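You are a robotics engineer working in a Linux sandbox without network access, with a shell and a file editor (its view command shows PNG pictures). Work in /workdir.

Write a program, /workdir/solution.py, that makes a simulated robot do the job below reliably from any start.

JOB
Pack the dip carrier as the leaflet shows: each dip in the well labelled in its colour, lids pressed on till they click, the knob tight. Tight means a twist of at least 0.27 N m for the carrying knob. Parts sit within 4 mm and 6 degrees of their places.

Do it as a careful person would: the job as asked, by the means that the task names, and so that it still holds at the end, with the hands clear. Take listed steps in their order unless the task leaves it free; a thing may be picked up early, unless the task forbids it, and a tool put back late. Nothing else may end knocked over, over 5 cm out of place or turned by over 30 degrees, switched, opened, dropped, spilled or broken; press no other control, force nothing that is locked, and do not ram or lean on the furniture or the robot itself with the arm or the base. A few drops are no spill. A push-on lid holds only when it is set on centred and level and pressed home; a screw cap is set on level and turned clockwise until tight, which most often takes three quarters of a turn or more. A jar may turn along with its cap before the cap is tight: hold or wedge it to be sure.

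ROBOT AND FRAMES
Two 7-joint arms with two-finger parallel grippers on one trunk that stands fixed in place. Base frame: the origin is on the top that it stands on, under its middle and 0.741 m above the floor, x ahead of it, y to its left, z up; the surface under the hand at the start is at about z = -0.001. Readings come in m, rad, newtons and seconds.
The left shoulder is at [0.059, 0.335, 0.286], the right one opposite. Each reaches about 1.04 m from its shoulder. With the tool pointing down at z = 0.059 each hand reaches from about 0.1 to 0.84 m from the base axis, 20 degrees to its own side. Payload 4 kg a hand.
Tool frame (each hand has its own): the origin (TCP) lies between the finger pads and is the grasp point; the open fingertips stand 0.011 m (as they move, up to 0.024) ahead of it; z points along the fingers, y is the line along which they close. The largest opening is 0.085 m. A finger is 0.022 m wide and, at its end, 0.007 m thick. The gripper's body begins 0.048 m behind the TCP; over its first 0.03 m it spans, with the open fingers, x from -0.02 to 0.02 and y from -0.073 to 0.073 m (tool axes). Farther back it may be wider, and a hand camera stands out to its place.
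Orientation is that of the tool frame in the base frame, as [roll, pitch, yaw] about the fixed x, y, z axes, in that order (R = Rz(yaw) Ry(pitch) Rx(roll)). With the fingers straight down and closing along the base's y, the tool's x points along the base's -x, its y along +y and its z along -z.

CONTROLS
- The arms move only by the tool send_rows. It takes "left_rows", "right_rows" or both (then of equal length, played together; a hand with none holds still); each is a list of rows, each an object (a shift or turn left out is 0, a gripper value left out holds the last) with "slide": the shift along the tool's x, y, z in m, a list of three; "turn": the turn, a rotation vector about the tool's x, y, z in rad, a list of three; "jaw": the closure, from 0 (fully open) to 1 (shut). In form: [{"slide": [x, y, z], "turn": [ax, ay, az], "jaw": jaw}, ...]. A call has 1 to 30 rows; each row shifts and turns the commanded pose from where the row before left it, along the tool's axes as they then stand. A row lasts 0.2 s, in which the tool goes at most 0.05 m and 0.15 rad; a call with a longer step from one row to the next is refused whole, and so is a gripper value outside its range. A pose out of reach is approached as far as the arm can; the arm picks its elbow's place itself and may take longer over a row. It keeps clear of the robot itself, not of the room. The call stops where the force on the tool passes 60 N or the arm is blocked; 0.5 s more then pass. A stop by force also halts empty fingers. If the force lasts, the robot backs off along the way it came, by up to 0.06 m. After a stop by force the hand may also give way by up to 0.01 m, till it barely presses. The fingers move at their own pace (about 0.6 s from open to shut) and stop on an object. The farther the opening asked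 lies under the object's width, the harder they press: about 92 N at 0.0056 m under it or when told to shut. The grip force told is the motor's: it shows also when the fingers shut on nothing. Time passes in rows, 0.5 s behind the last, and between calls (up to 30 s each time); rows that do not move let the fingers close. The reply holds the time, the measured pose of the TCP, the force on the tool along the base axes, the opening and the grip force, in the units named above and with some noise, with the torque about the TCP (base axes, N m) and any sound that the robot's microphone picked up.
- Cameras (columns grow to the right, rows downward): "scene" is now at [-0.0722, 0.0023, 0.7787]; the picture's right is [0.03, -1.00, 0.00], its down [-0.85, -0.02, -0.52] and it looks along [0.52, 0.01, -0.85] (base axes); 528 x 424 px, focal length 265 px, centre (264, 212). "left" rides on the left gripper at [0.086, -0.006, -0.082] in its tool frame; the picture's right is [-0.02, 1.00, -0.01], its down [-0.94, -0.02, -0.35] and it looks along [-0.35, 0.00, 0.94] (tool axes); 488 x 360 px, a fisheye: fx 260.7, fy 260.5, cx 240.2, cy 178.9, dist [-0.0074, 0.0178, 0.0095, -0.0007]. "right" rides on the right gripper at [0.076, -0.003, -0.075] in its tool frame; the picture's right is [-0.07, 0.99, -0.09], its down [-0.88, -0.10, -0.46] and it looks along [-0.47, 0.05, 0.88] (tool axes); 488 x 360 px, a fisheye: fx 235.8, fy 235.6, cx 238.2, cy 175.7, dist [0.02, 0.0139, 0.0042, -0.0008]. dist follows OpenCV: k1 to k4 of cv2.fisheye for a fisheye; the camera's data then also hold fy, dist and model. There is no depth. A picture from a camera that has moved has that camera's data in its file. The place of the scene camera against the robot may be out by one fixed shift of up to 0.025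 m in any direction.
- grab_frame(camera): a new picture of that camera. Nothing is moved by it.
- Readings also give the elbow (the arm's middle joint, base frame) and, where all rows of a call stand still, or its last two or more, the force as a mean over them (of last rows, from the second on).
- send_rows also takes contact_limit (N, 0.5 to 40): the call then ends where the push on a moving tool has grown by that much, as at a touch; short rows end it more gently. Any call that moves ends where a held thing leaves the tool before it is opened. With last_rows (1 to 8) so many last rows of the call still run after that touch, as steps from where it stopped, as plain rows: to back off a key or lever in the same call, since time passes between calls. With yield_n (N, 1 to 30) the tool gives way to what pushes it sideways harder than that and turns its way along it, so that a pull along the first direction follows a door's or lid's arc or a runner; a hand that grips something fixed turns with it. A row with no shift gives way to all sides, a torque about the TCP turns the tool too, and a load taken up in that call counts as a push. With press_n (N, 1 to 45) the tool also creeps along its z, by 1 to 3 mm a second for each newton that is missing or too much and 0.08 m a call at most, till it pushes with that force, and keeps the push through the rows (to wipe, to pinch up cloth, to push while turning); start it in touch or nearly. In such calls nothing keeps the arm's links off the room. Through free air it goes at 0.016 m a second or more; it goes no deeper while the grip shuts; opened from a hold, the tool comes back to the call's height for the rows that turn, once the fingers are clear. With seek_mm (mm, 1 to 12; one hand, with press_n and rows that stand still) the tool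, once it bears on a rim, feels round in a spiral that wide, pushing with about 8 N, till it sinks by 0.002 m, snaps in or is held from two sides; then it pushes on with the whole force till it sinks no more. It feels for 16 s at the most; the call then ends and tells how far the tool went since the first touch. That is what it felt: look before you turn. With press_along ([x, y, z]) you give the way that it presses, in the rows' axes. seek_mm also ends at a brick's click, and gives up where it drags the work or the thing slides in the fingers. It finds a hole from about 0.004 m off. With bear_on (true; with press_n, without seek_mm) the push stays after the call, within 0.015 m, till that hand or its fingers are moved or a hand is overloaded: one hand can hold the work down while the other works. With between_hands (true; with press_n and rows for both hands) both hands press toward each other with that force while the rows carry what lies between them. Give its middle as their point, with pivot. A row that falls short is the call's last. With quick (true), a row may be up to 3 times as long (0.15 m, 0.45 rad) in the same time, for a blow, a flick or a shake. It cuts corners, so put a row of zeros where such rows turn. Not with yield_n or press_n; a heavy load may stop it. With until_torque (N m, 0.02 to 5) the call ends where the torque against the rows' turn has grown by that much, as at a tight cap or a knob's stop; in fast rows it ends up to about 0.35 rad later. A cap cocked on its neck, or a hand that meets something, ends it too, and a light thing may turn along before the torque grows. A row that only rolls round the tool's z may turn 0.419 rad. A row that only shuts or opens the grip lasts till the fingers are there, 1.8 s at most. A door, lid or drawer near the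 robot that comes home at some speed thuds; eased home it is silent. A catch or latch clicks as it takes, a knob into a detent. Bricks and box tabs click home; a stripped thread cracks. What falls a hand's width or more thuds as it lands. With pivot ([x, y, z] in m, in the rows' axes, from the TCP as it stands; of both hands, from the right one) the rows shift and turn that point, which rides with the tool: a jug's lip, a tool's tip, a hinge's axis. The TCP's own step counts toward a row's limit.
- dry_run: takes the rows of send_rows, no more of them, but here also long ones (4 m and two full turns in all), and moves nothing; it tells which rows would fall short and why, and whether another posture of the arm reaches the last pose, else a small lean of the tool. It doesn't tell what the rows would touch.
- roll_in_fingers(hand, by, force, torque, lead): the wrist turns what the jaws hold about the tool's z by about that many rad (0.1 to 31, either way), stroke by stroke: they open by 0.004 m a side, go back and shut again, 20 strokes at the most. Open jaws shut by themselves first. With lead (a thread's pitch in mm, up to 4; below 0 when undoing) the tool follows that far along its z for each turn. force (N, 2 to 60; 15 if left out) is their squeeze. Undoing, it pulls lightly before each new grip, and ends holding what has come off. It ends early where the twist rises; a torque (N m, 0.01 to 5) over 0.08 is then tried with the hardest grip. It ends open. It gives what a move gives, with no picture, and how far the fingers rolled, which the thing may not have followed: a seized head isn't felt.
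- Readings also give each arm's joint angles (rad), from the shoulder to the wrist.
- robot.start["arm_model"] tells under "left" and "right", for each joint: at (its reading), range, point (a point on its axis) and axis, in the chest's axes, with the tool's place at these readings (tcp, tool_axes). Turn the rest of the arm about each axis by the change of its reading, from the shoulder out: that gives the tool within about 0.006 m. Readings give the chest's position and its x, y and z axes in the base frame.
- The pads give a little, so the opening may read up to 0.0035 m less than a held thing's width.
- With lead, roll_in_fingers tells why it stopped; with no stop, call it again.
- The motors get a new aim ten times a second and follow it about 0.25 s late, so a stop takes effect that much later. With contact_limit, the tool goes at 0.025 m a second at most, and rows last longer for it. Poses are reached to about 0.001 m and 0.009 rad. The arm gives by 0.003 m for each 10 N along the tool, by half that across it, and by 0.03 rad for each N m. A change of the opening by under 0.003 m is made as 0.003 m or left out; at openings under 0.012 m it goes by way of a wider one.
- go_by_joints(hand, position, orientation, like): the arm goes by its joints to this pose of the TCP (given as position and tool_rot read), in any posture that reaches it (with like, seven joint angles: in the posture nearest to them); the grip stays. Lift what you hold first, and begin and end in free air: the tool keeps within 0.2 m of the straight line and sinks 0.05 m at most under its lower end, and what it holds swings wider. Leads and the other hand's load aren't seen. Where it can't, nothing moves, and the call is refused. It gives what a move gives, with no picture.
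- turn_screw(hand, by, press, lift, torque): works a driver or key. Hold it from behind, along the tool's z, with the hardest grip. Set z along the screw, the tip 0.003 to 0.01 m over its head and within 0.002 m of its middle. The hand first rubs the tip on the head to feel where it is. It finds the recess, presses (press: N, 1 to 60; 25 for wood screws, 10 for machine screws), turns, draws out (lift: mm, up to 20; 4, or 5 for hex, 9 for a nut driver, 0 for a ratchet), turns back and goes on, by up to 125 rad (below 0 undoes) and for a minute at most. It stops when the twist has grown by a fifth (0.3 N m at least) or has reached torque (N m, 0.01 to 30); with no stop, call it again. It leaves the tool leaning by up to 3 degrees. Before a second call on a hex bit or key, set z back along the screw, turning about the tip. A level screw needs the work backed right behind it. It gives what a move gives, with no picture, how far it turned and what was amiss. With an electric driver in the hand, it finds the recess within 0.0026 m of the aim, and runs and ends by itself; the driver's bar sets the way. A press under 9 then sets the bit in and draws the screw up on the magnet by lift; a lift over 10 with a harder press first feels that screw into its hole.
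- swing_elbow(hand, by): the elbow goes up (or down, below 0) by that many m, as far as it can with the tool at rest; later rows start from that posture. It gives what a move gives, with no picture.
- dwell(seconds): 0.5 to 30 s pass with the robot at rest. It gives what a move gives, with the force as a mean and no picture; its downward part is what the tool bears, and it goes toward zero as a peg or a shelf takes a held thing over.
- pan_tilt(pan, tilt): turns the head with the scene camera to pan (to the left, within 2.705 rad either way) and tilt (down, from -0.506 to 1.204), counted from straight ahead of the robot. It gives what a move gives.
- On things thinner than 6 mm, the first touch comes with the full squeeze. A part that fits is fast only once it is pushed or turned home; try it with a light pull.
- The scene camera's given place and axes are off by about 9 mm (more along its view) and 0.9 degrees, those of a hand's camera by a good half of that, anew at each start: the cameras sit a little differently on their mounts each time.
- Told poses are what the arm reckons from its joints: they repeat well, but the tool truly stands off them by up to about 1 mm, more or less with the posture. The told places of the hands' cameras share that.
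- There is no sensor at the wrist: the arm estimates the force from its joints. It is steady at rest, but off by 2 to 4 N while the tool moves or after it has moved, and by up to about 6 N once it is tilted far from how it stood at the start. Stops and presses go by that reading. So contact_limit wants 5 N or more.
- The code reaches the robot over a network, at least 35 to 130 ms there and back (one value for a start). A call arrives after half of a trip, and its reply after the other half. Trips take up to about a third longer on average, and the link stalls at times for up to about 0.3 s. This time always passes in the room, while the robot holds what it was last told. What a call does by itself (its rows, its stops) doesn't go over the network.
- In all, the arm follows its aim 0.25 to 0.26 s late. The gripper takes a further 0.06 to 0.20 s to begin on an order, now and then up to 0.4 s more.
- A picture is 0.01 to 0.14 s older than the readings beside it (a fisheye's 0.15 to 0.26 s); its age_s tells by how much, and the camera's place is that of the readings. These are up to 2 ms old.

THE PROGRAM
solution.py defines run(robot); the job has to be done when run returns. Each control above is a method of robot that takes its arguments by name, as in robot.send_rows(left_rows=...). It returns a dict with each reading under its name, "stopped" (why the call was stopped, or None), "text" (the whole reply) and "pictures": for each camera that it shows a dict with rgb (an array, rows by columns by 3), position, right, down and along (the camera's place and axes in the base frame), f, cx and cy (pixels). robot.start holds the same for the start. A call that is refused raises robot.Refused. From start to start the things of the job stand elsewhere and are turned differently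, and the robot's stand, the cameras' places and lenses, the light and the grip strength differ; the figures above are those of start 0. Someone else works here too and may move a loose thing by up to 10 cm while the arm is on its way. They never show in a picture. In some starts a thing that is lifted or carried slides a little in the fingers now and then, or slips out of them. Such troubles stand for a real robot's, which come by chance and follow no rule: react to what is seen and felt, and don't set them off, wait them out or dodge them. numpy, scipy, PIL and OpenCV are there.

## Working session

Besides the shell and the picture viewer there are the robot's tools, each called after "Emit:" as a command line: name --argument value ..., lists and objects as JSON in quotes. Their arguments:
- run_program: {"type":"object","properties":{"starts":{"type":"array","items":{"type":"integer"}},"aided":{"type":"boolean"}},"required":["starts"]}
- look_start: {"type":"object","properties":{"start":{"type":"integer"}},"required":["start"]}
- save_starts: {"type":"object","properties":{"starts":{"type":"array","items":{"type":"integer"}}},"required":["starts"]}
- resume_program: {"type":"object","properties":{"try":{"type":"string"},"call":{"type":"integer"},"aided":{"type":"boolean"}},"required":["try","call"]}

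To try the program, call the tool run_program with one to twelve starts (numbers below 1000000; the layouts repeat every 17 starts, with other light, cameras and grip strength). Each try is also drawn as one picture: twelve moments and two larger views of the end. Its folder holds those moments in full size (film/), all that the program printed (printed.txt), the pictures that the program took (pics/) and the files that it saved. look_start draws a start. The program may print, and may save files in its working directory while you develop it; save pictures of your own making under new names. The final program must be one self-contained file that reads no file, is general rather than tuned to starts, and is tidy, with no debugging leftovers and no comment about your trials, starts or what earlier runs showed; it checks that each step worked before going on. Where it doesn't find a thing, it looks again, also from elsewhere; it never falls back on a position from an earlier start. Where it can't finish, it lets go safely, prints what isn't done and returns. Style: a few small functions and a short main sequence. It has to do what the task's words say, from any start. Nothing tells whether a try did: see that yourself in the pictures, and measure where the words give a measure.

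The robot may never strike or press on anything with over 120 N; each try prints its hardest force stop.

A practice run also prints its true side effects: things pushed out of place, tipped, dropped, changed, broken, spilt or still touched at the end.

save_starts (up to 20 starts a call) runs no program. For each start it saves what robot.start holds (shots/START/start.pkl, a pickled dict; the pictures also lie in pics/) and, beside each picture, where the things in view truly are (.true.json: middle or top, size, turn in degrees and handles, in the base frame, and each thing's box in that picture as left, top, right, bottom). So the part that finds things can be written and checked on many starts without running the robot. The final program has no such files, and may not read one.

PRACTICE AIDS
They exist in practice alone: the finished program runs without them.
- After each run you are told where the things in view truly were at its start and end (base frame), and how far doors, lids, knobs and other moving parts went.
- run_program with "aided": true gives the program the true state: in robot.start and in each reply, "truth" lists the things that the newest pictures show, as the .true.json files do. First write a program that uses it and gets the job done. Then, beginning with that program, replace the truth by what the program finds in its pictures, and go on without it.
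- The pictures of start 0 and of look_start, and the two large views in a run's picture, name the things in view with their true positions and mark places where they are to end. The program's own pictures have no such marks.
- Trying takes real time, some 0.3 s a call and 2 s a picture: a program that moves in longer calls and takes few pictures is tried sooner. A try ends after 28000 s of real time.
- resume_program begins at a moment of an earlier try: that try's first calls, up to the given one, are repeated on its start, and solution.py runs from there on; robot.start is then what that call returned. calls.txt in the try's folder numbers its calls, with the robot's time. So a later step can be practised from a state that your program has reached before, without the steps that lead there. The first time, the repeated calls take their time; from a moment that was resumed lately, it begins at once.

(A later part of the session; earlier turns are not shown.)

```bash
cd /workdir && cat src/c_arm.py src/d_plan.py
```

```text
# ---------------------------------------------------------------- moving one arm

class Arm:
    """One arm with its gripper and camera. `aim` is the pose that the rows have commanded so far."""

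    def __init__(self, robot, side):
        self.robot, self.side, self.reply = robot, side, robot.start
        self.shoulder = np.add(robot.start["chest position"], robot.start["arm_model"][side]["point"][1])
        self.sense = robot.start["arm_model"][side]["axis"][0][2]  # which way the first and the last joint count
        self.aim = self.pose
        self.mount = np.zeros(6)  # shift and turn of the camera against its told place
        self.heard = ""
        self.parked = False

    def read(self, name):
        return self.reply[f"{self.side}_{name}"]

    @property
    def pose(self):
        return np.array(self.read("position")), Rotation.from_euler("xyz", self.read("tool_rot")).as_matrix()

    def picture(self):
        return View(self.listen(self.robot.grab_frame(camera=self.side))["pictures"][self.side], self)

    def listen(self, reply):
        self.heard += " ".join(line for line in reply["text"].splitlines() if line.startswith("heard"))
        return reply

    def check(self, reply):
        """Take a move's reply. Returns whether a limit that was asked for ended it; any other stop is a setback."""
        self.reply = self.listen(reply)
        stop = reply["stopped"] or next((line for line in reply["text"].splitlines() if "out of reach" in line), None)
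        if stop and "asked" not in stop:
            self.aim = self.pose
            raise Setback(stop)
        return bool(stop)

    def send(self, rows, **options):
        return any(self.check(self.robot.send_rows(**{f"{self.side}_rows": rows[first:first + 30]}, **options))
                   for first in range(0, len(rows), 30))

    def follow(self, poses, opening=None, settle=False, **options):
        """Go through poses, one row each; `settle` lets the arm come to rest, as for a picture."""
        rows = [{"slide": (a[1].T @ (b[0] - a[0])).tolist(), "turn": turn_between(a[1], b[1]).tolist()}
                for a, b in zip([self.aim] + poses, poses)]
        if opening is not None:
            rows[0]["jaw"] = max(0.0, 1 - opening / FULL_OPENING)
        self.aim = poses[-1]
        stopped = self.send(rows + [{}] * 2 * settle, **options)
        if settle and not stopped:
            (told, told_axes), (real, real_axes) = self.aim, self.pose
            trust = 1.0 if norm(real - told) > 0.003 else 0.3
            self.aim = told + trust * (real - told), told_axes @ rot(0.2 * turn_between(told_axes, real_axes))
        return stopped

    def line(self, position, axes=None, step=0.03, **options):
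        start, start_axes = self.aim
        turn = np.zeros(3) if axes is None else turn_between(start_axes, axes)
        count = int(max(norm(position - start) / step, norm(turn) / 0.14)) + 1
        shares = np.arange(1, count + 1) / count
        return self.follow([(start + t * (position - start), start_axes @ rot(t * turn)) for t in shares], **options)

    def rise(self, by, **options):
        return self.line(self.aim[0] + by * UP, **options)

    def feel_down(self, by, force=6.0, step=0.003):
        """Sink until something is touched. Returns how far the tool went."""
        start, axes = self.aim
        if self.rise(-by, step=step, contact_limit=force):
            self.aim = np.append(start[:2], self.pose[0][2]), axes
        return start[2] - self.aim[0][2]

    def jaws(self, opening):
        self.send([{"jaw": float(np.clip(1 - opening / FULL_OPENING, 0, 1))}, {}])

    def grip_force(self):
        forces = []
        for _ in range(3):
            self.send([{}])
            forces.append(self.read("gripper_force"))
        return np.mean(forces)

    def back_off(self, by):
        """Rise with nothing held; parting from a thing that both fingers touched may stop the first attempt."""
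        goal = np.append(self.aim[0][:2], self.pose[0][2] + by)
        for _ in range(2):
            with suppress(Setback):
                return self.line(goal, step=0.012)

    def polar(self, position, axes):
        """A pose as the wrist's distance and bearing from the shoulder, the TCP's height, the wrist's twist, the lean."""
        wrist = position - WRIST_TO_TCP * axes[..., 2] - self.shoulder
        upright = Rotation.from_matrix(axes @ FINGERS_DOWN)
        heading = 2 * np.arctan2(*upright.as_quat()[..., 2:].T)
        lean = (Rotation.from_rotvec(np.multiply.outer(-heading, UP)) * upright).as_rotvec()
        return np.array([norm(wrist[..., :2]), bearing(wrist), position[..., 2], wrap(heading - bearing(wrist)), *lean.T[:2]])

    def from_polar(self, distance, azimuth, height, twist, *lean):
        axes = rot((azimuth + twist) * UP) @ rot([*lean, 0]) @ FINGERS_DOWN
        position = self.shoulder + distance * level(azimuth) + WRIST_TO_TCP * axes[:, 2]
        return np.append(position[:2], height), axes

    def arc(self, pose, height):
        """Poses that lead up to a height, round the shoulder and down to a pose, never through the wrist's end stop."""
        start, end = self.polar(*self.aim), self.polar(*pose)
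        twist = self.sense * self.read("joint angles")[6]
        start[3] = twist + wrap(start[3] - twist) if abs(start[3]) > 2.6 else start[3]
        stations = np.array([start, start, end, end])
        stations[1:3, 2] = np.maximum(stations[1:3, 2], height)
        above = stations[1:3, 2] + WRIST_TO_TCP - self.shoulder[2]
        stations[1:3, 0] = np.minimum(stations[1:3, 0], np.sqrt(0.722 ** 2 - above ** 2))
        poses = []
        for a, b in zip(stations, stations[1:]):
            out, round_, up, twist, *lean = b - a
            way = norm([out, round_ * max(a[0], b[0]), up]) + WRIST_TO_TCP * (
                norm(lean) + abs(round_ + twist) * max(norm(a[4:]), norm(b[4:])))
            count = int(np.ceil(max(way / 0.04, (np.hypot(round_ + twist, norm(lean))) / 0.125) - 1e-6))
            poses += [self.from_polar(*(a + (b - a) * (i + 1) / count)) for i in range(count)]
        return poses or [pose]

    def sweep(self, poses, opening=None):
        """Follow a long way in stretches, between which the elbow is brought up again: it tends to sag aside."""
        for first in range(0, len(poses), 10):
            joints, (position, axes) = self.read("joint angles"), self.aim
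            if abs(joints[2]) > 0.5 and position[2] > 0.115:
                upright = [float(self.sense * self.polar(position, axes)[1]), joints[1], 0.0, *joints[3:]]
                self.check(self.robot.go_by_joints(hand=self.side, position=position.tolist(), like=upright,
                                                   orientation=Rotation.from_matrix(axes).as_euler("xyz").tolist()))
            self.follow(poses[first:first + 10], opening, settle=first + 10 >= len(poses))

    def elbow(self, wrist):
        """Where the raised elbow stands for some places of the wrist."""
        reach = norm(wrist - self.shoulder)
        slope = np.arcsin((wrist - self.shoulder)[:, 2] / reach)
        slope += np.arccos(np.clip((UPPER_ARM ** 2 + reach ** 2 - FOREARM ** 2) / (2 * UPPER_ARM * reach), -1, 1))
        return self.shoulder + UPPER_ARM * (np.cos(slope)[:, None] * level(bearing(wrist - self.shoulder)) + np.outer(np.sin(slope), UP))


# ---------------------------------------------------------------- the bench and the ways over it

@dataclass
class Stance:
    """An arm's way to stand at a point."""
    arm: Arm
    hold: Hold
    heading: float
    cost: float

    def pose(self, point, axis=UP):
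        return self.hold.pose(point, self.heading, axis)


class Bench:
    """What is known of the things on the bench, and collision-free moves among them."""

    def __init__(self, robot):
        self.arms = [Arm(robot, "left"), Arm(robot, "right")]
        self.carrier = None
        self.labels = None  # the colour of each well's label
        self.middle = None  # the middle of the layout, on the table between the two boards
        self.back = None    # the level direction from there toward the leaflet
        self.boards = {}    # for each kind of part, the middle of the board that it is laid out on
        self.loose = []
        self.packed = []
        self.surveys = 0

    def nearest(self, point):
        return min(self.arms, key=lambda arm: norm(arm.shoulder - point) + 0.15 * arm.parked)

    def seat(self, part):
        return self.carrier.point(part.well, part.kind.seat)

    def vacant(self, kind):
        """The wells that still lack a part of this kind; None stands for the stud."""
        taken = [part.well for part in self.packed if part.kind is kind]
        return [well for well in (WELLS if kind in (POT, LID) else [None]) if well not in taken]

    def stock(self, kind):
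        return [part for part in self.loose if part.kind is kind]

    def note_carrier(self, carrier):
        self.carrier = carrier
        for part in self.packed:
            part.top = self.seat(part)

    def other(self, arm):
        return self.arms[arm is self.arms[0]]

    def obstacles(self, arm, target):
        """Upright cylinders as rows of x, y, top and radius: the robot, the carrier, and all parts but those at the target."""
        carrier, other = self.carrier, self.other(arm)
        rows = [(0, 0, 1, 0.07), (*arm.shoulder, 0.05), (*other.shoulder[:2], 1, 0.1)] + [(*other.aim[0][:2], 1, 0.1)] * other.parked
        rows += [(*carrier.centre, CARRIER_RADIUS * carrier.scale), (*carrier.point(None, STUD_TOP), 0.006)]
        for part in self.loose + self.packed:
            if norm((part.top - target)[:2]) > 0.01:
                radius = part.kind.radius * part.scale
                rows.append((*(part.top + radius * norm(part.axis[:2]) * UP), radius))
        return np.array(rows)

    def clearance(self, arm, positions, axes, opening, target):
        """For each tool pose, the room toward things on the bench, and toward the leaning leaflet and the walls."""
        points = positions[:, None] + hand_points(opening) @ np.swapaxes(axes, 1, 2)
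        things = self.obstacles(arm, target)
        apart = points[:, :, None] - things[:, :3]
        room = np.maximum(norm(apart[..., :2]) - things[:, 3], apart[..., 2]).min((1, 2))
        elbows = arm.elbow(positions - WRIST_TO_TCP * axes[..., 2])[:, None] + ring(0, 0.05, count=8)[0]
        points = np.concatenate([points, elbows], 1) - self.middle
        aside, behind = abs(points @ np.cross(UP, self.back)), points @ self.back
        limit = np.minimum(0.158 + 0.53 * points[..., 2] + np.clip(aside - 0.26, 0, 0.06), ROOM_BEHIND)
        return room, np.minimum(limit - behind, ROOM_ASIDE - aside).min(1)

    def stance(self, arm, hold, point, axis=UP, opening=FULL_OPENING, twist=None):
        """The heading at which an arm stands best at a point: within reach, clear, and near a wished twist."""
        headings = np.arange(48) * np.pi / 24
        positions, axes = hold.pose(point, headings, axis)
        reach = norm(positions - WRIST_TO_TCP * axes[..., 2] - arm.shoulder)
        distance, azimuth, _, twists, *_ = arm.polar(positions, axes)
        room, room_around = self.clearance(arm, positions, axes, opening, point)
        cost = (0.15 * twists ** 2 if twist is None else abs(twists - twist)) + 3 * abs(hold.axis[0])
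        cost += norm(axes[:, :2, 2]) + 15 * abs(axes[:, 2, 1])
        cost += 300 * np.maximum(0.012 - room, 0) + 100 * np.maximum(0.03 - room_around, 0)
        cost += 40 * np.maximum(0.28 - reach, 0) + 40 * np.maximum(reach - 0.69, 0) + 20 * np.maximum(0.22 - distance, 0)
        cost += IMPOSSIBLE * ((reach < 0.255) | (reach > 0.712) | (distance < 0.12) | (abs(azimuth) > 2.2) | (abs(twists) > 2.5))
        cost += IMPOSSIBLE * ((room < 0) | (room_around < -0.01))
        return Stance(arm, hold, headings[cost.argmin()], cost.min())

    def travel(self, arm, pose, opening=None, height=0.15):
        """Take a hand to a pose by way of a height, or higher where that is needed to pass the leaflet."""
        if not self.other(arm).parked:
            self.park(self.other(arm))
        arm.parked = False
        for extra in (0, 0.04, 0.08, 0.14):
            path = arm.arc(pose, height + extra)
            _, room = self.clearance(arm, *map(np.array, zip(arm.aim, *path)), FULL_OPENING, pose[0])
            if room.min() >= min(0.02, room[0], room[-1]):
                break
        arm.sweep(path, opening)

    def park(self, arm):
        """Fold an arm high up, and swing it as far from the carrier as the room to either side allows."""
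        centre = self.carrier.centre
        azimuths = bearing(centre - arm.shoulder) + np.outer([-1, 1], np.linspace(0, 2.4, 17))
        poses = [arm.from_polar(0.23, azimuth, 0.4, 0, 0, 0) for azimuth in azimuths.ravel()]
        positions, axes = map(np.array, zip(*poses))
        room = np.minimum(*self.clearance(arm, positions, axes, FULL_OPENING, centre))
        barred = np.minimum.accumulate(room.reshape(2, -1), 1).ravel() < min(0.02, room[0] - 0.005)
        apart = norm((positions - centre)[:, :2]) + 0.3 * norm((positions - self.other(arm).shoulder)[:, :2])
        arm.sweep(arm.arc(poses[np.argmax(apart + 4 * np.minimum(room, 0.06) - IMPOSSIBLE * barred)], 0.26))
        arm.parked = True

    def look(self, arm, point, offset, lean=0.0, twist=None, opening=FULL_OPENING):
        """Take a picture with a point at an offset in the tool's frame, leaning as wished as far as reach allows."""
        leans = lean + np.array([0, 0.15, -0.15, 0.3, -0.3, 0.45, -0.45, 0.6, -0.6, -0.8])
        stances = [self.stance(arm, Hold.leaning(offset, each), point, twist=twist) for each in leans]
        costs = [s.cost - 4 * abs(np.sin(each)) + 6 * abs(each - lean) for s, each in zip(stances, leans)]
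        pose = stances[np.argmin(costs)].pose(point)
        near = norm(pose[0] - arm.aim[0]) < 0.12 and norm(turn_between(arm.aim[1], pose[1])) < 0.5
        self.travel(arm, pose, opening, 0.12 if near else 0.15)
        return arm.picture()
```

```bash
cd /workdir && cat src/e_find.py src/f_job.py
```

```text
# ---------------------------------------------------------------- finding things

# The wrist's twist, the hand's lean and the carrier's place in the tool's frame for each calibration picture.
CALIBRATION_VIEWS = [(-2.0, 0.0, (0.03, 0.0, 0.17)), (-1.6, 0.35, (0.03, 0.07, 0.13)), (-0.8, -0.3, (0.04, -0.06, 0.14)),
                     (0.0, 0.0, (0.03, 0.07, 0.11)), (0.8, 0.35, (0.03, -0.07, 0.13)), (1.6, -0.3, (0.04, 0.06, 0.14)),
                     (2.0, 0.0, (0.03, -0.07, 0.11))]


def find_layout(bench):
    """Find the carrier from high up, and the boards to its two sides."""
    for swing in (0.0, 0.6, -1.2):
        for arm in bench.arms:
            arm.sweep(arm.arc(arm.from_polar(0.22, arm.polar(*arm.aim)[1] + swing, 0.34, 0, 0, -0.36), 0.32))
        views = [arm.picture() for arm in bench.arms]
        score, carrier = max((spot_carrier([view], (0.38, 0, 0.015), 0.4) for view in views), key=lambda each: each[0])
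        if score > 0.42:
            bench.carrier, bench.middle = carrier, carrier.point(None, -CARRIER_THICKNESS)
            side = toward_blue_board(views, bench.middle)
            bench.back = np.cross(side, UP) * np.sign(side[1])
            bench.boards = {kind: BOARD_DISTANCE * (side if kind in (POT, DISC) else -side) + bench.middle for kind in KINDS}
            return
    raise Setback("the carrier is not to be seen")


def find_carrier(bench, arm, opening=FULL_OPENING):
    """Look for the carrier round where it last stood, and tell its wells apart by their labels."""
    old, empty = bench.carrier, bench.vacant(POT)
    for twist in (0.0, 1.5, -1.5):
        view = bench.look(arm, old.centre, (0.03, 0, 0.22), 0.1, twist, opening)
        seen = spot_carrier([view], old.centre, 0.1, [old.scale])[1]
        seen = fit_carrier(view, seen.aligned(old.yaw) if len(empty) > 1 else replace(seen, yaw=old.yaw), empty)
        if seen:
            if bench.labels is not None and norm(seen.centre - old.centre) > 0.015:
                turned = [replace(seen, yaw=seen.yaw + well * np.pi / 3) for well in WELLS]
                seen = min(turned, key=lambda each: np.trace(np.minimum(colour_gaps(label_colours([view], each), bench.labels), 1)))
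            return bench.note_carrier(seen)
    raise Setback("the carrier is not where it was")


def calibrate_camera(bench, arm):
    """Circle the empty carrier to learn how a hand's camera sits, how large the set is, and the labels' colours."""
    for _ in range(3):
        views = [bench.look(arm, bench.carrier.centre, offset, lean, twist) for twist, lean, offset in CALIBRATION_VIEWS]
        carrier = calibrate(views, bench.carrier)
        if carrier:
            bench.carrier, bench.labels = carrier, label_colours(views, carrier)
            return
        find_carrier(bench, arm)
    raise Setback("the pictures of the carrier do not agree")


def take_stock(bench, views, kinds, middle, half, least_support):
    """Note the parts that some views show round a place and that are not known yet."""
    def known(part):
        return any(other.kind is part.kind and norm((other.top - part.top)[:2]) < 0.02 for other in bench.loose + bench.packed)

    middle = np.append(middle[:2], bench.carrier.point(None, -CARRIER_THICKNESS)[2])
    for kind in filter(bench.vacant, kinds):
        guesses = spot_parts(views, kind, bench.carrier.scale, middle, half, len(bench.vacant(kind)) + int(50 * half))
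        for part in sorted((fit_part(views, guess) for guess in guesses if not known(guess)), key=lambda each: -each.support):
            if part.support > least_support and not known(part):
                bench.loose.append(replace(part, colour=dip_colour(views, part)))


def survey(bench, middle, kinds):
    """Look over an area from four sides, other ones each time, and note afresh what lies there."""
    arm, first = bench.nearest(middle), bearing(bench.back) + np.pi / 4 * (1 + bench.surveys // 2)
    bench.surveys += 1
    views = [bench.look(arm, middle + 0.11 * level(first + i * np.pi / 2), (0.02, 0, 0.2), 0.15) for i in range(4)]
    bench.loose = [part for part in bench.loose if part.kind not in kinds or norm(part.top - middle) > 0.25]
    take_stock(bench, views, kinds, middle, 0.3, 0.33)
    for kind in kinds:
        for doubtful in sorted(bench.stock(kind), key=lambda part: -part.support)[len(bench.vacant(kind)):]:
            bench.loose.remove(doubtful)


def search(bench, kind, places=()):
    """Survey some places, the board for this kind and then its surroundings, till all such parts are accounted for."""
    board = bench.boards[kind]
    for place in [*places, board, bench.carrier.centre, board - 0.15 * bench.back, 1.5 * board - 0.5 * bench.middle]:
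        survey(bench, place, [other for other in KINDS if norm(bench.boards[other] - board) < 0.01])
        if len(bench.stock(kind)) == len(bench.vacant(kind)):
            return


def inspect(bench, arm, part):
    """Measure a part from near by, and make sure that nothing has been put beside it. Returns the views."""
    views = [bench.look(arm, part.top, (0.04, 0.06, 0.09))]
    views.append(bench.look(arm, part.top, (0.04, -0.06, 0.09), twist=arm.polar(*arm.aim)[3]))
    remeasure(part, views)
    take_stock(bench, views, KINDS, part.top, 0.12, 0.55)
    if any(len(bench.stock(kind)) > len(bench.vacant(kind)) for kind in KINDS):
        raise Setback("parts have been moved")
    part.colour = max(part.colour, dip_colour(views, part), key=lambda colour: np.nan_to_num(np.ptp(colour)))
    return views


def remeasure(part, views):
    """Update a part from some views, of which the newest has to show it as well."""
    found = fit_part(views, part)
    if norm(found.axis[:2]) < 0.1:
        found = fit_part(views, replace(found, axis=UP), (0.001, 0.001, 0.001, 1e-4, 1e-4))
    if found.support < 0.3 or rim_support(found, views[-1]) < 0.22:
        raise Setback(f"the {part.kind.name} is not where it was")
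    part.top, part.axis = found.top, found.axis


def choose_well(bench, part):
    """For a dip the well labelled in its colour, for a lid the nearest open dip."""
    wells = bench.vacant(part.kind)
    if part.kind is POT:
        pots = bench.stock(POT)
        _, columns = linear_sum_assignment(colour_gaps([pot.colour for pot in pots], bench.labels[wells]))
        return wells[columns[pots.index(part)]]
    return min(wells, key=lambda well: norm(bench.carrier.point(well) - part.top))


# ---------------------------------------------------------------- handling parts

FINGER_GAP = 0.012  # how much wider than a part the fingers pass it
GRIP_LEANS = np.linspace(-0.7, 0.7, 15)


def plan_grasp(bench, part, arms):
    """The grasp that is best both where a part lies and at its seat."""
    def cost(stance):
        across = stance.arm is not bench.nearest(part.top)
        return stance.cost + 8 * across + bench.stance(stance.arm, stance.hold, bench.seat(part), UP, opening).cost

    opening = part.width + FINGER_GAP
    stances = [bench.stance(arm, Hold.grasping(part, lean), part.top, part.axis, opening) for arm in arms for lean in GRIP_LEANS]
    best = min(stances, key=cost)
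    return replace(best, cost=cost(best))


def reach_round(bench, part, stance, views=()):
    """Bring the open fingers down round a part, after a last look at it."""
    arm = stance.arm
    bench.travel(arm, stance.pose(part.top + 0.045 * UP, part.axis), FULL_OPENING, 0.12)
    remeasure(part, [*views, arm.picture()])
    arm.line(*stance.pose(part.top + 0.032 * UP, part.axis), opening=part.width + FINGER_GAP, settle=True)
    if arm.feel_down(0.032, 7, 0.005) < 0.028:
        raise Setback(f"the fingers met something beside the {part.kind.name}")


def grip(arm, part):
    """Close a little farther each time till the fingers just press: the dips' cups crack under a firm grip."""
    for further in np.arange(5) * 0.0004:
        arm.jaws(part.width - part.kind.squeeze - further)
        if arm.grip_force() > 1.2:
            hold = Hold.found(part, *arm.pose)
            return replace(hold, offset=hold.offset * (1, 0, 1))
        arm.jaws(part.width + 0.004)
    raise Setback(f"the fingers closed on no {part.kind.name}")


def let_go(arm, part):
    with suppress(Setback):
        arm.jaws(part.width + FINGER_GAP - 0.002)
    arm.back_off(0.055)


def take_aim(bench, part, arm, hold):
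    """Carry a part to just short of its seat, and measure both. Returns the stance and the seat."""
    for _ in range(3):
        stance = bench.stance(arm, hold, bench.seat(part), UP, part.width + FINGER_GAP)
        position, axes = stance.pose(bench.carrier.point(part.well, STUD_TOP + part.kind.height + 0.012))
        bench.travel(arm, (position - 0.045 * level(stance.heading), axes), height=position[2])
        view = arm.picture()
        carrier = fit_carrier(view, bench.carrier, bench.vacant(POT))
        if carrier:
            bench.note_carrier(carrier)
            return replace(stance, hold=seen_hold(view, part, hold)), seen_seat(bench, view, part)
        find_carrier(bench, arm, opening=None)
    raise Setback("the carrier cannot be made out")


def seen_hold(view, part, hold):
    """How a part sits in the fingers now; it may have slid down or swung a little."""
    position, axes = view.arm.pose
    held = replace(part, top=position + axes @ hold.offset, axis=axes @ hold.axis)
    found = fit_part([view], held, (0.0004, 0.0004, 0.002, 0.02, 0.08), axes, 20)
    return Hold.found(found, position, axes) if found.support > 0.3 else hold


def seen_seat(bench, view, part):
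    """Where a part's top has to go; a lid follows its dip, which has some play in the well."""
    seat = bench.seat(part)
    if part.kind is LID:
        pot = Part(POT, part.scale, bench.carrier.point(part.well, POT.seat))
        pot = fit_part([view], pot, (0.003, 0.003, 1e-4, 0.003, 0.003))
        if pot.support < 0.3:
            raise Setback("the dip for this lid cannot be made out")
        seat[:2] = pot.top[:2]
    return seat


def set_on(bench, part, arm, hold):
    """Lower a held part till it is felt to be down on its seat, trying a little to each side if it catches."""
    entry, beyond = part.kind.entry * part.scale, 0.002 if part.kind is POT else 0.005
    for aside in [np.zeros(3), *(0.002 * level(np.radians([0, 180, 90, 270])))]:
        stance, seat = take_aim(bench, part, arm, hold)
        position, axes = stance.pose(seat + entry * UP + rot(stance.heading * UP) @ aside)
        arm.line(np.append(position[:2], arm.aim[0][2]), axes)
        arm.line(position, step=0.015, settle=True)
        if arm.feel_down(entry + beyond) > entry - 0.0035:
            return
        arm.rise(0.03, step=0.01)
        hold = stance.hold
    raise Setback(f"the {part.kind.name} does not go down on its seat")


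def put_back(bench, part, stance):
    """Set a held part down where it came from."""
    bench.travel(stance.arm, stance.pose(part.top + 0.02 * UP, part.axis))
    stance.arm.feel_down(0.021)
    let_go(stance.arm, part)


def is_seated(bench, part):
    error = part.top - bench.seat(part)
    return norm(error[:2]) < 0.004 and -0.012 < error[2] < 0.0035 and norm(part.axis[:2]) < 0.13


def move_to_seat(bench, part, stance, views):
    arm = stance.arm
    reach_round(bench, part, stance, views)
    hold = grip(arm, part)
    try:
        arm.rise(0.03, step=0.01)
        set_on(bench, part, arm, hold)
    except Setback:
        if arm.grip_force() > 0.8:
            put_back(bench, part, stance)
        raise
    let_go(arm, part)
    arm.jaws(FULL_OPENING)
    found = fit_part([arm.picture()], replace(part, top=bench.seat(part), axis=UP), (0.001, 0.001, 0.002, 0.1, 0.1))
    part.top, part.axis = found.top, found.axis
    if found.support < 0.3 or not is_seated(bench, part):
        raise Setback(f"the {part.kind.name} is not seen on its seat")


def press_home(bench, arm, lid):
    """Push on the middle of a lid with the fingertips, harder and harder, till it clicks."""
    opening, twist = 0.02, arm.polar(*arm.aim)[3]
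    holds = [Hold.leaning([0, 0, fingertip(opening)], lean) for lean in (0, 0.1, -0.1, 0.2, -0.2)]
    stance = min((bench.stance(arm, hold, lid.top, UP, opening, twist) for hold in holds), key=lambda each: each.cost)
    bench.travel(arm, stance.pose(lid.top + 0.045 * UP), opening, 0.09)
    arm.rise(-0.036, settle=True)
    unloaded = np.array(arm.read("force"))
    arm.feel_down(0.016)
    for _ in range(14):
        push = arm.read("force") - unloaded
        if "snap" in arm.heard or push[2] > 48:
            break
        with suppress(Setback):
            arm.line(arm.aim[0] + [*(0.0001 * push[:2]), -0.004 if push[2] < 38 else -0.002], step=0.002)
    arm.back_off(0.05)
    if "snap" not in arm.heard:
        raise Setback("a lid did not click")


def stroke(arm, knob, step, torque, press):
    """Grip the knob and turn it till a torque is met, bearing down so that the carrier stays put. Returns the angle."""
    start, start_axes = arm.aim
    arm.jaws(0.0)
    unloaded = arm.read("force")[2]
    for _ in range(2):
        arm.rise(-(press - arm.read("force")[2] + unloaded) / 2600, step=0.003)
    pressed = arm.aim[0]
    angles = step * np.arange(1, 31)
    stopped = arm.follow([(pressed - THREAD_LEAD * a * UP, start_axes @ rot(a * UP)) for a in angles], until_torque=torque)
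    angle = (turn_between(start_axes, arm.pose[1])[2] + 0.5) % (2 * np.pi) - 0.5
    if stopped:
        arm.aim = arm.pose
    end = start - THREAD_LEAD * angle * UP
    arm.line(end, step=0.005)
    arm.jaws(knob.width + FINGER_GAP)
    arm.follow([(end, start_axes @ rot(a * UP)) for a in np.linspace(angle, 0, int(angle / 0.14) + 2)])
    return angle if stopped else np.inf


def screw_tight(bench, knob):
    """Turn the knob down stroke by stroke, till it stands a twist well over the one asked for."""
    stances = [bench.stance(arm, Hold.grasping(knob, 0), knob.top, twist=2.25) for arm in bench.arms]
    stance = min(stances, key=lambda each: each.cost + 5 * norm(each.arm.shoulder - knob.top))
    arm = stance.arm
    reach_round(bench, knob, stance, inspect(bench, arm, knob))
    tight = False
    for _ in range(15):
        if stroke(arm, knob, 0.15, 0.25, 18) < np.inf:
            tight = stroke(arm, knob, 0.03, TIGHT_TORQUE, 28) < 0.8
            if tight:
                break
    let_go(arm, knob)
    knob.top = bench.carrier.point(None, DISC.seat + KNOB.height)
    expected = knob.top[2]
    inspect(bench, arm, knob)
    if not tight or knob.top[2] > expected + 0.003:
        raise Setback("the knob is not down tight")


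# ---------------------------------------------------------------- the job

def pack_next(bench, kind):
    """Bring the handiest loose part of a kind to its place and make it fast."""
    if not bench.stock(kind):
        raise Setback(f"no loose {kind.name} is to be seen")
    for part in bench.stock(kind):
        part.well = choose_well(bench, part)
    part = min(bench.stock(kind), key=lambda each: plan_grasp(bench, each, bench.arms).cost)
    arm = plan_grasp(bench, part, bench.arms).arm
    views = inspect(bench, arm, part)
    part.well, arm.heard = choose_well(bench, part), ""
    if not is_seated(bench, part):
        move_to_seat(bench, part, plan_grasp(bench, part, [arm]), views)
    if kind is LID and "snap" not in arm.heard:
        press_home(bench, arm, part)
    if kind is KNOB:
        screw_tight(bench, part)
    bench.loose.remove(part)
    bench.packed.append(part)


def recover(bench, kind):
    """After a setback: draw the hand back and see how things stand now."""
    arm = min(bench.arms, key=lambda each: each.parked)
    place = arm.aim[0] * (1, 1, 0)
    arm.back_off(0.05)
    find_carrier(bench, arm)
    for other in KINDS:
        if other is kind or len(bench.stock(other)) > len(bench.vacant(other)):
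            search(bench, other, [place])


def pack_all(bench, kind):
    setbacks, shaken = 0, False
    while bench.vacant(kind):
        try:
            if shaken:
                recover(bench, kind)
            pack_next(bench, kind)
            shaken = False
        except Setback as setback:
            setbacks, shaken = setbacks + 1, True
            if setbacks > 7:
                raise
            print(f"Looking again, since {setback}.")


def run(robot):
    bench = Bench(robot)
    try:
        find_layout(bench)
        for arm in bench.arms:
            calibrate_camera(bench, arm)
        for kind in (LID, POT):
            search(bench, kind)
        for kind in KINDS:
            pack_all(bench, kind)
        print("The carrier is packed and its knob is tight.")
    except (Setback, robot.Refused) as trouble:
        missing = [f"{len(bench.vacant(kind))} x {kind.name}" for kind in KINDS if bench.vacant(kind)]
        print(f"Stopped, since {trouble}. Not done: {', '.join(missing)}.")
    for arm in bench.arms:
        if not arm.parked:
            arm.back_off(0.08)
```

```bash
cd /workdir && cat dev/spy.py dev/ed.py dev/off2.py dev/x_tight.py; ls dev runs
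```

```text
# ======== dev logging wrapper
import pickle, sys, traceback, time
np.set_printoptions(precision=4, suppress=True, linewidth=200)
LOG=[]; G={'truth':None,'t':0,'n':0}
def _stack():
    f=sys._getframe(2); n=[]
    while f:
        if f.f_code.co_name not in('<listcomp>','picture','look','w','run','_init','pack_all','pack_next','<module>'): n.append(f.f_code.co_name)
        if f.f_code.co_name=='run': break
        f=f.f_back
    return n
_vi=View.__init__
def _init(s,pic,arm):
    _vi(s,pic,arm); d=dict(pic); d.update(tag='<'.join(_stack()[:2]),hand=arm.side,p=arm.pose[0],R=arm.pose[1],width=arm.read('grip_width'),q=arm.read('joint angles'),truth=G['truth'],mount=arm.mount.copy(),carrier=G['B'].carrier and vars(G['B'].carrier).copy(),call=G['n'])
    s.i=len(LOG); LOG.append(d); s.d=d
View.__init__=_init
_bi=Bench.__init__
def _b(s,r): _bi(s,r); G['B']=s
Bench.__init__=_b
class Spy:
    def __init__(s,r): s.r=r; s.start=r.start; s.Refused=r.Refused
    def __getattr__(s,n):
        def f(**k):
            o=getattr(s.r,n)(**k); G['n']+=1
            if n=='grab_frame': G['truth']=o.get('truth')
            else:
                G['t']=o['time_s']; B=G.get('B'); G['gbj']=G.get('gbj',0)+(n=='go_by_joints')
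                if B and B.back is not None:
                    for h in('left','right'):
                        e=o[h+'_elbow']-B.middle; G['el']=np.maximum(G.get('el',0),[abs(e@np.cross(UP,B.back)),e@B.back,abs(o[h+'_joint angles'][2])])
                ex=[l[:170] for l in o['text'].split('\n') if not l.startswith(('time_s','left_','right_','chest','head','left joints','right joints')) and 'asked' not in l]
                if ex and ex!=['heard: snap']: print('   [%.0f s call %d]'%(o['time_s'],G['n']),ex,_stack()[:6])
            return o
        return f
def _terr(part):
    T=[t for t in G['truth'] or [] if t['name'].endswith({'dip':' dip','lid':'dip lid','keeper disc':'disc','knob':'knob'}[part.kind.name])]
    if not T: return ''
    c=part.top-part.axis*part.kind.height*part.scale/2; t=min(T,key=lambda t:norm(c-t['centre']))
    return '%s err %s tilt %d'%(t['name'][:7],((c-t['centre'])*1e3).round(1),t['tilt'])
def _tilt(a): return round(float(np.degrees(np.arccos(min(a[2],1)))),1)
def _wrap(name,after):
    fn=globals()[name]
    def w(*a,**k):
        r=fn(*a,**k); after(r,*a,**k); return r
    globals()[name]=w
_wrap('calibrate',lambda r,views,c:print('cal',views[0].arm.side,r,views[0].arm.mount))
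_wrap('find_carrier',lambda r,b,*a,**k:print('carrier',b.carrier))
_wrap('survey',lambda r,b,m,kinds:print('survey v%d'%len(LOG),m[:2],[(p.kind.name[:3],tuple((p.top*1e3).astype(int).tolist()),round(float(p.support),2),_tilt(p.axis)) for p in b.loose if p.kind in kinds]))
_wrap('reach_round',lambda r,b,p,st,*a:print('[%.0f c%d v%d]'%(G['t'],G['n'],len(LOG)-1),p.kind.name,'well',p.well,st.arm.side,p.top,'tilt',_tilt(p.axis),'lean %.1f cost %.1f'%(np.arcsin(st.hold.axis[0]),st.cost),_terr(p)))
_wrap('grip',lambda r,arm,p:print('     grip %.1f mm %.1f N'%((p.width-arm.read('grip_width'))*1e3,arm.read('gripper_force'))))
def _sh(r,view,part,hold):
    p,A=view.arm.pose; view.d['hold']=(hold.offset,hold.axis)
    print('     inhand',((r.offset-hold.offset)*1e3).round(1),'deg',np.degrees(np.cross(hold.axis,r.axis)).round(1),'before:',_terr(replace(part,top=p+A@hold.offset,axis=A@hold.axis))[8:],'after:',_terr(replace(part,top=p+A@r.offset,axis=A@r.axis))[8:])
_wrap('seen_hold',_sh)
_fd=Arm.feel_down
def _f(s,by,*a):
    r=_fd(s,by,*a); G['short']=by-r; return r
Arm.feel_down=_f
_wrap('set_on',lambda r,b,p,*a:G.update(seat=G['short']*1e3-(2 if p.kind is POT else 5)))
def _is(r,b,p):
    if norm(p.top-b.seat(p))<0.03: print('     seated',r,'contact %.1f'%G.get('seat',99),((p.top-b.seat(p))*1e3).round(1),_tilt(p.axis),_terr(p))
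_wrap('is_seated',_is)
_bo=Arm.back_off
def _o(s,by): G['F']=s.read('force'); return _bo(s,by)
Arm.back_off=_o
_wrap('press_home',lambda r,*a:print('     pressed',G['F']))
_fo=Arm.follow
def _w(s,*a,**k):
    r=_fo(s,*a,**k)
    if 'until_torque' in k: G['F']=(s.read('force'),s.read('ft_torque')[2])
    return r
Arm.follow=_w
_wrap('stroke',lambda r,arm,*a:print('     stroke %.2f'%r,G['F'],arm.pose[0]))
_run=run
def run(robot):
    try: _run(Spy(robot))
    finally: pickle.dump(LOG,open('views.pkl','wb')); print('cpu %.0f'%time.process_time(),'elbow aside/back/j3',G.get('el'),'resets',G.get('gbj'))
def sub(f,a,b):
    f='/workdir/'+f; s=open(f).read(); assert s.count(a)==1,(f,a,s.count(a)); open(f,'w').write(s.replace(a,b))
def between(f,a,b,new):
    f='/workdir/'+f; s=open(f).read(); i=s.index(a); j=s.index(b,i+1) if b else len(s); open(f,'w').write(s[:i]+new+s[j:])
"""offline harness for spy runs"""
import pickle,sys,time,os,types,glob
exec(''.join(open(f).read() for f in sorted(glob.glob('/workdir/src/*.py'))))
np.set_printoptions(precision=4, suppress=True, linewidth=220)
NAME={POT:' dip',LID:'dip lid',DISC:'disc',KNOB:'knob'}
class FakeArm:
    def __init__(s,d): s.side=d['hand']; s.mount=d['mount']; s.pose=(d['p'],d['R']); s.w=d['width']
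    def read(s,n): return s.w
class Run:
    def __init__(s,name): s.name=name; s.D=pickle.load(open(glob.glob(f'/workdir/runs/{name}')[0]+'/views.pkl','rb'))
    def v(s,i): d=s.D[i]; v=View(d,FakeArm(d)); v.d=d; v.i=i; v.carrier=d['carrier'] and Carrier(**d['carrier']); return v
    def groups(s,tag,n):
        I=[i for i,d in enumerate(s.D) if d['tag'].startswith(tag)]
        return [[s.v(i) for i in I[k:k+n]] for k in range(0,len(I)-n+1,n)]
def truths(V,kind):
    T=[]
    for v in V[::-1]:
        for t in v.d['truth'] or []:
            if t['name'].endswith(NAME[kind]) and all(norm(np.subtract(t['centre'],u['centre']))>0.01 for u in T): T.append(t)
    return T
def err(p,V):
    c=p.top-p.axis*p.kind.height*p.scale/2; T=truths(V,p.kind)
    return min((c-t['centre'] for t in T),key=norm) if T else np.ones(3)
def mont(ims,cols,out='/workdir/pics/m.png'):
    ims=list(ims)
    while len(ims)%cols: ims.append(ims[0]*0)
    cv2.imwrite(out,np.clip(np.vstack([np.hstack(ims[i:i+cols]) for i in range(0,len(ims),cols)])[...,::-1],0,255).astype(np.uint8))
def crop(v,pt,half=60,sc=3,px=(),text=''):
    c=v.project(np.array(pt,float)); M=np.array([[sc,0,(half-c[0])*sc],[0,sc,(half-c[1])*sc]],float); n=int(2*half*sc)
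    im=cv2.warpAffine(v.d['rgb'],M,(n,n),flags=cv2.INTER_CUBIC)
    for P,col in zip(px,[(255,0,255),(0,255,255),(255,255,0)]):
        for u in ((P-c+half)*sc).round().astype(int):
            if 0<=u.min() and u.max()<n-1: im[u[1]:u[1]+2,u[0]:u[0]+2]=col
    cv2.putText(im,text,(3,12),0,0.4,(255,255,0),1)
    return im

np.set_printoptions(precision=2, suppress=True, linewidth=200)
def run(robot):
    arm=Arm(robot,'left'); H=Arm(robot,'right'); start,axes=arm.aim
    def tru():
        T=robot.grab_frame(camera='left')['truth']; g=lambda n:[t['yaw'] for t in T if t['name'].endswith(n)]
        return 'knob',g('knob'),'carrier',g('carrier')
    def rd():
        T=[]
        for _ in range(4): arm.send([{}]); T.append(arm.read('ft_torque')[2])
        print('  a %.3f'%turn_between(axes,arm.pose[1])[2],T,'mean %.2f'%np.mean(T),arm.read('force'),arm.reply['right_force']); return np.mean(T)
    C=np.array([0.3843,0.0323,0.0115]); b=np.radians(-76.7); lean=-0.6
    hold=Hold.leaning([0.011,0,0.0248],lean); P=C+0.11*level(b)
    H.sweep(H.arc(hold.pose(P+0.05*UP+0.05*level(b),b),0.2),0.0)
    H.line(*hold.pose(P+0.012*UP,b),settle=True); u=np.array(H.read('force')); print('feel',H.feel_down(0.02),H.read('force'))
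    r=robot.send_rows(right_rows=[{}]*8,press_n=25,bear_on=True,press_along=(-UP@H.aim[1]).tolist()); print(r['stopped'],r['text'].split('\n')[-3:],r['right_force'],r['time_s'],H.reply['time_s'],np.array(r['right_position'])-H.pose[0])
    print(tru()); rd()
    for w,lim in((0.0365,0.6),(0.0355,0.9)):
        arm.jaws(w); print('grip',arm.read('gripper_force')); t0=rd(); p,ax=arm.aim
        for i in range(1,11):
            arm.follow([(p,ax@rot(0.05*i*UP))])
            if rd()-t0>lim: break
        arm.jaws(0.05); rd(); print(tru())
    arm.line(start,axes)
    arm.follow([(start,axes@rot(0.15*i*UP)) for i in range(1,31)]); print('spun',arm.heard)
_c=Arm.check
def _k(s,r):
    if r['stopped'] and 'left the tool' in r['stopped']: s.reply=r; s.aim=s.pose; print('   LEFT',s.read('gripper_force')); return False
    return _c(s,r)
Arm.check=_k
dev:
aided.py
cal0.py
e1.py
e2.py
e3.py
e4.py
e5.py
e6.py
e7.py
e8.py
e9.py
ed.py
elbow.py
geo.py
lay.py
leaf.py
lib0.py
lib1.py
mont.py
mv.py
off.py
off2.py
spy.py
t1.py
t10.py
t11.py
t12.py
t13.py
t14.py
t15.py
t16.py
t2.py
t3.py
t4.py
t5.py
t6.py
t7.py
t8.py
t9.py
vis0.py
x_elbow.py
x_tight.py

runs:
002_start1
003_start1
006_start3
007_start1
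008_start1
009_start1
010_start1
011_start1
012_start1
013_start19
014_start21
014_start26
014_start29
014_start39
015_start21
016_start21
017_start19
017_start21
018_start21
019_start19
019_start21
019_start29
019_start30
020_start21
021_start21
022_start21
023_start21
024_start21
025_start21
```

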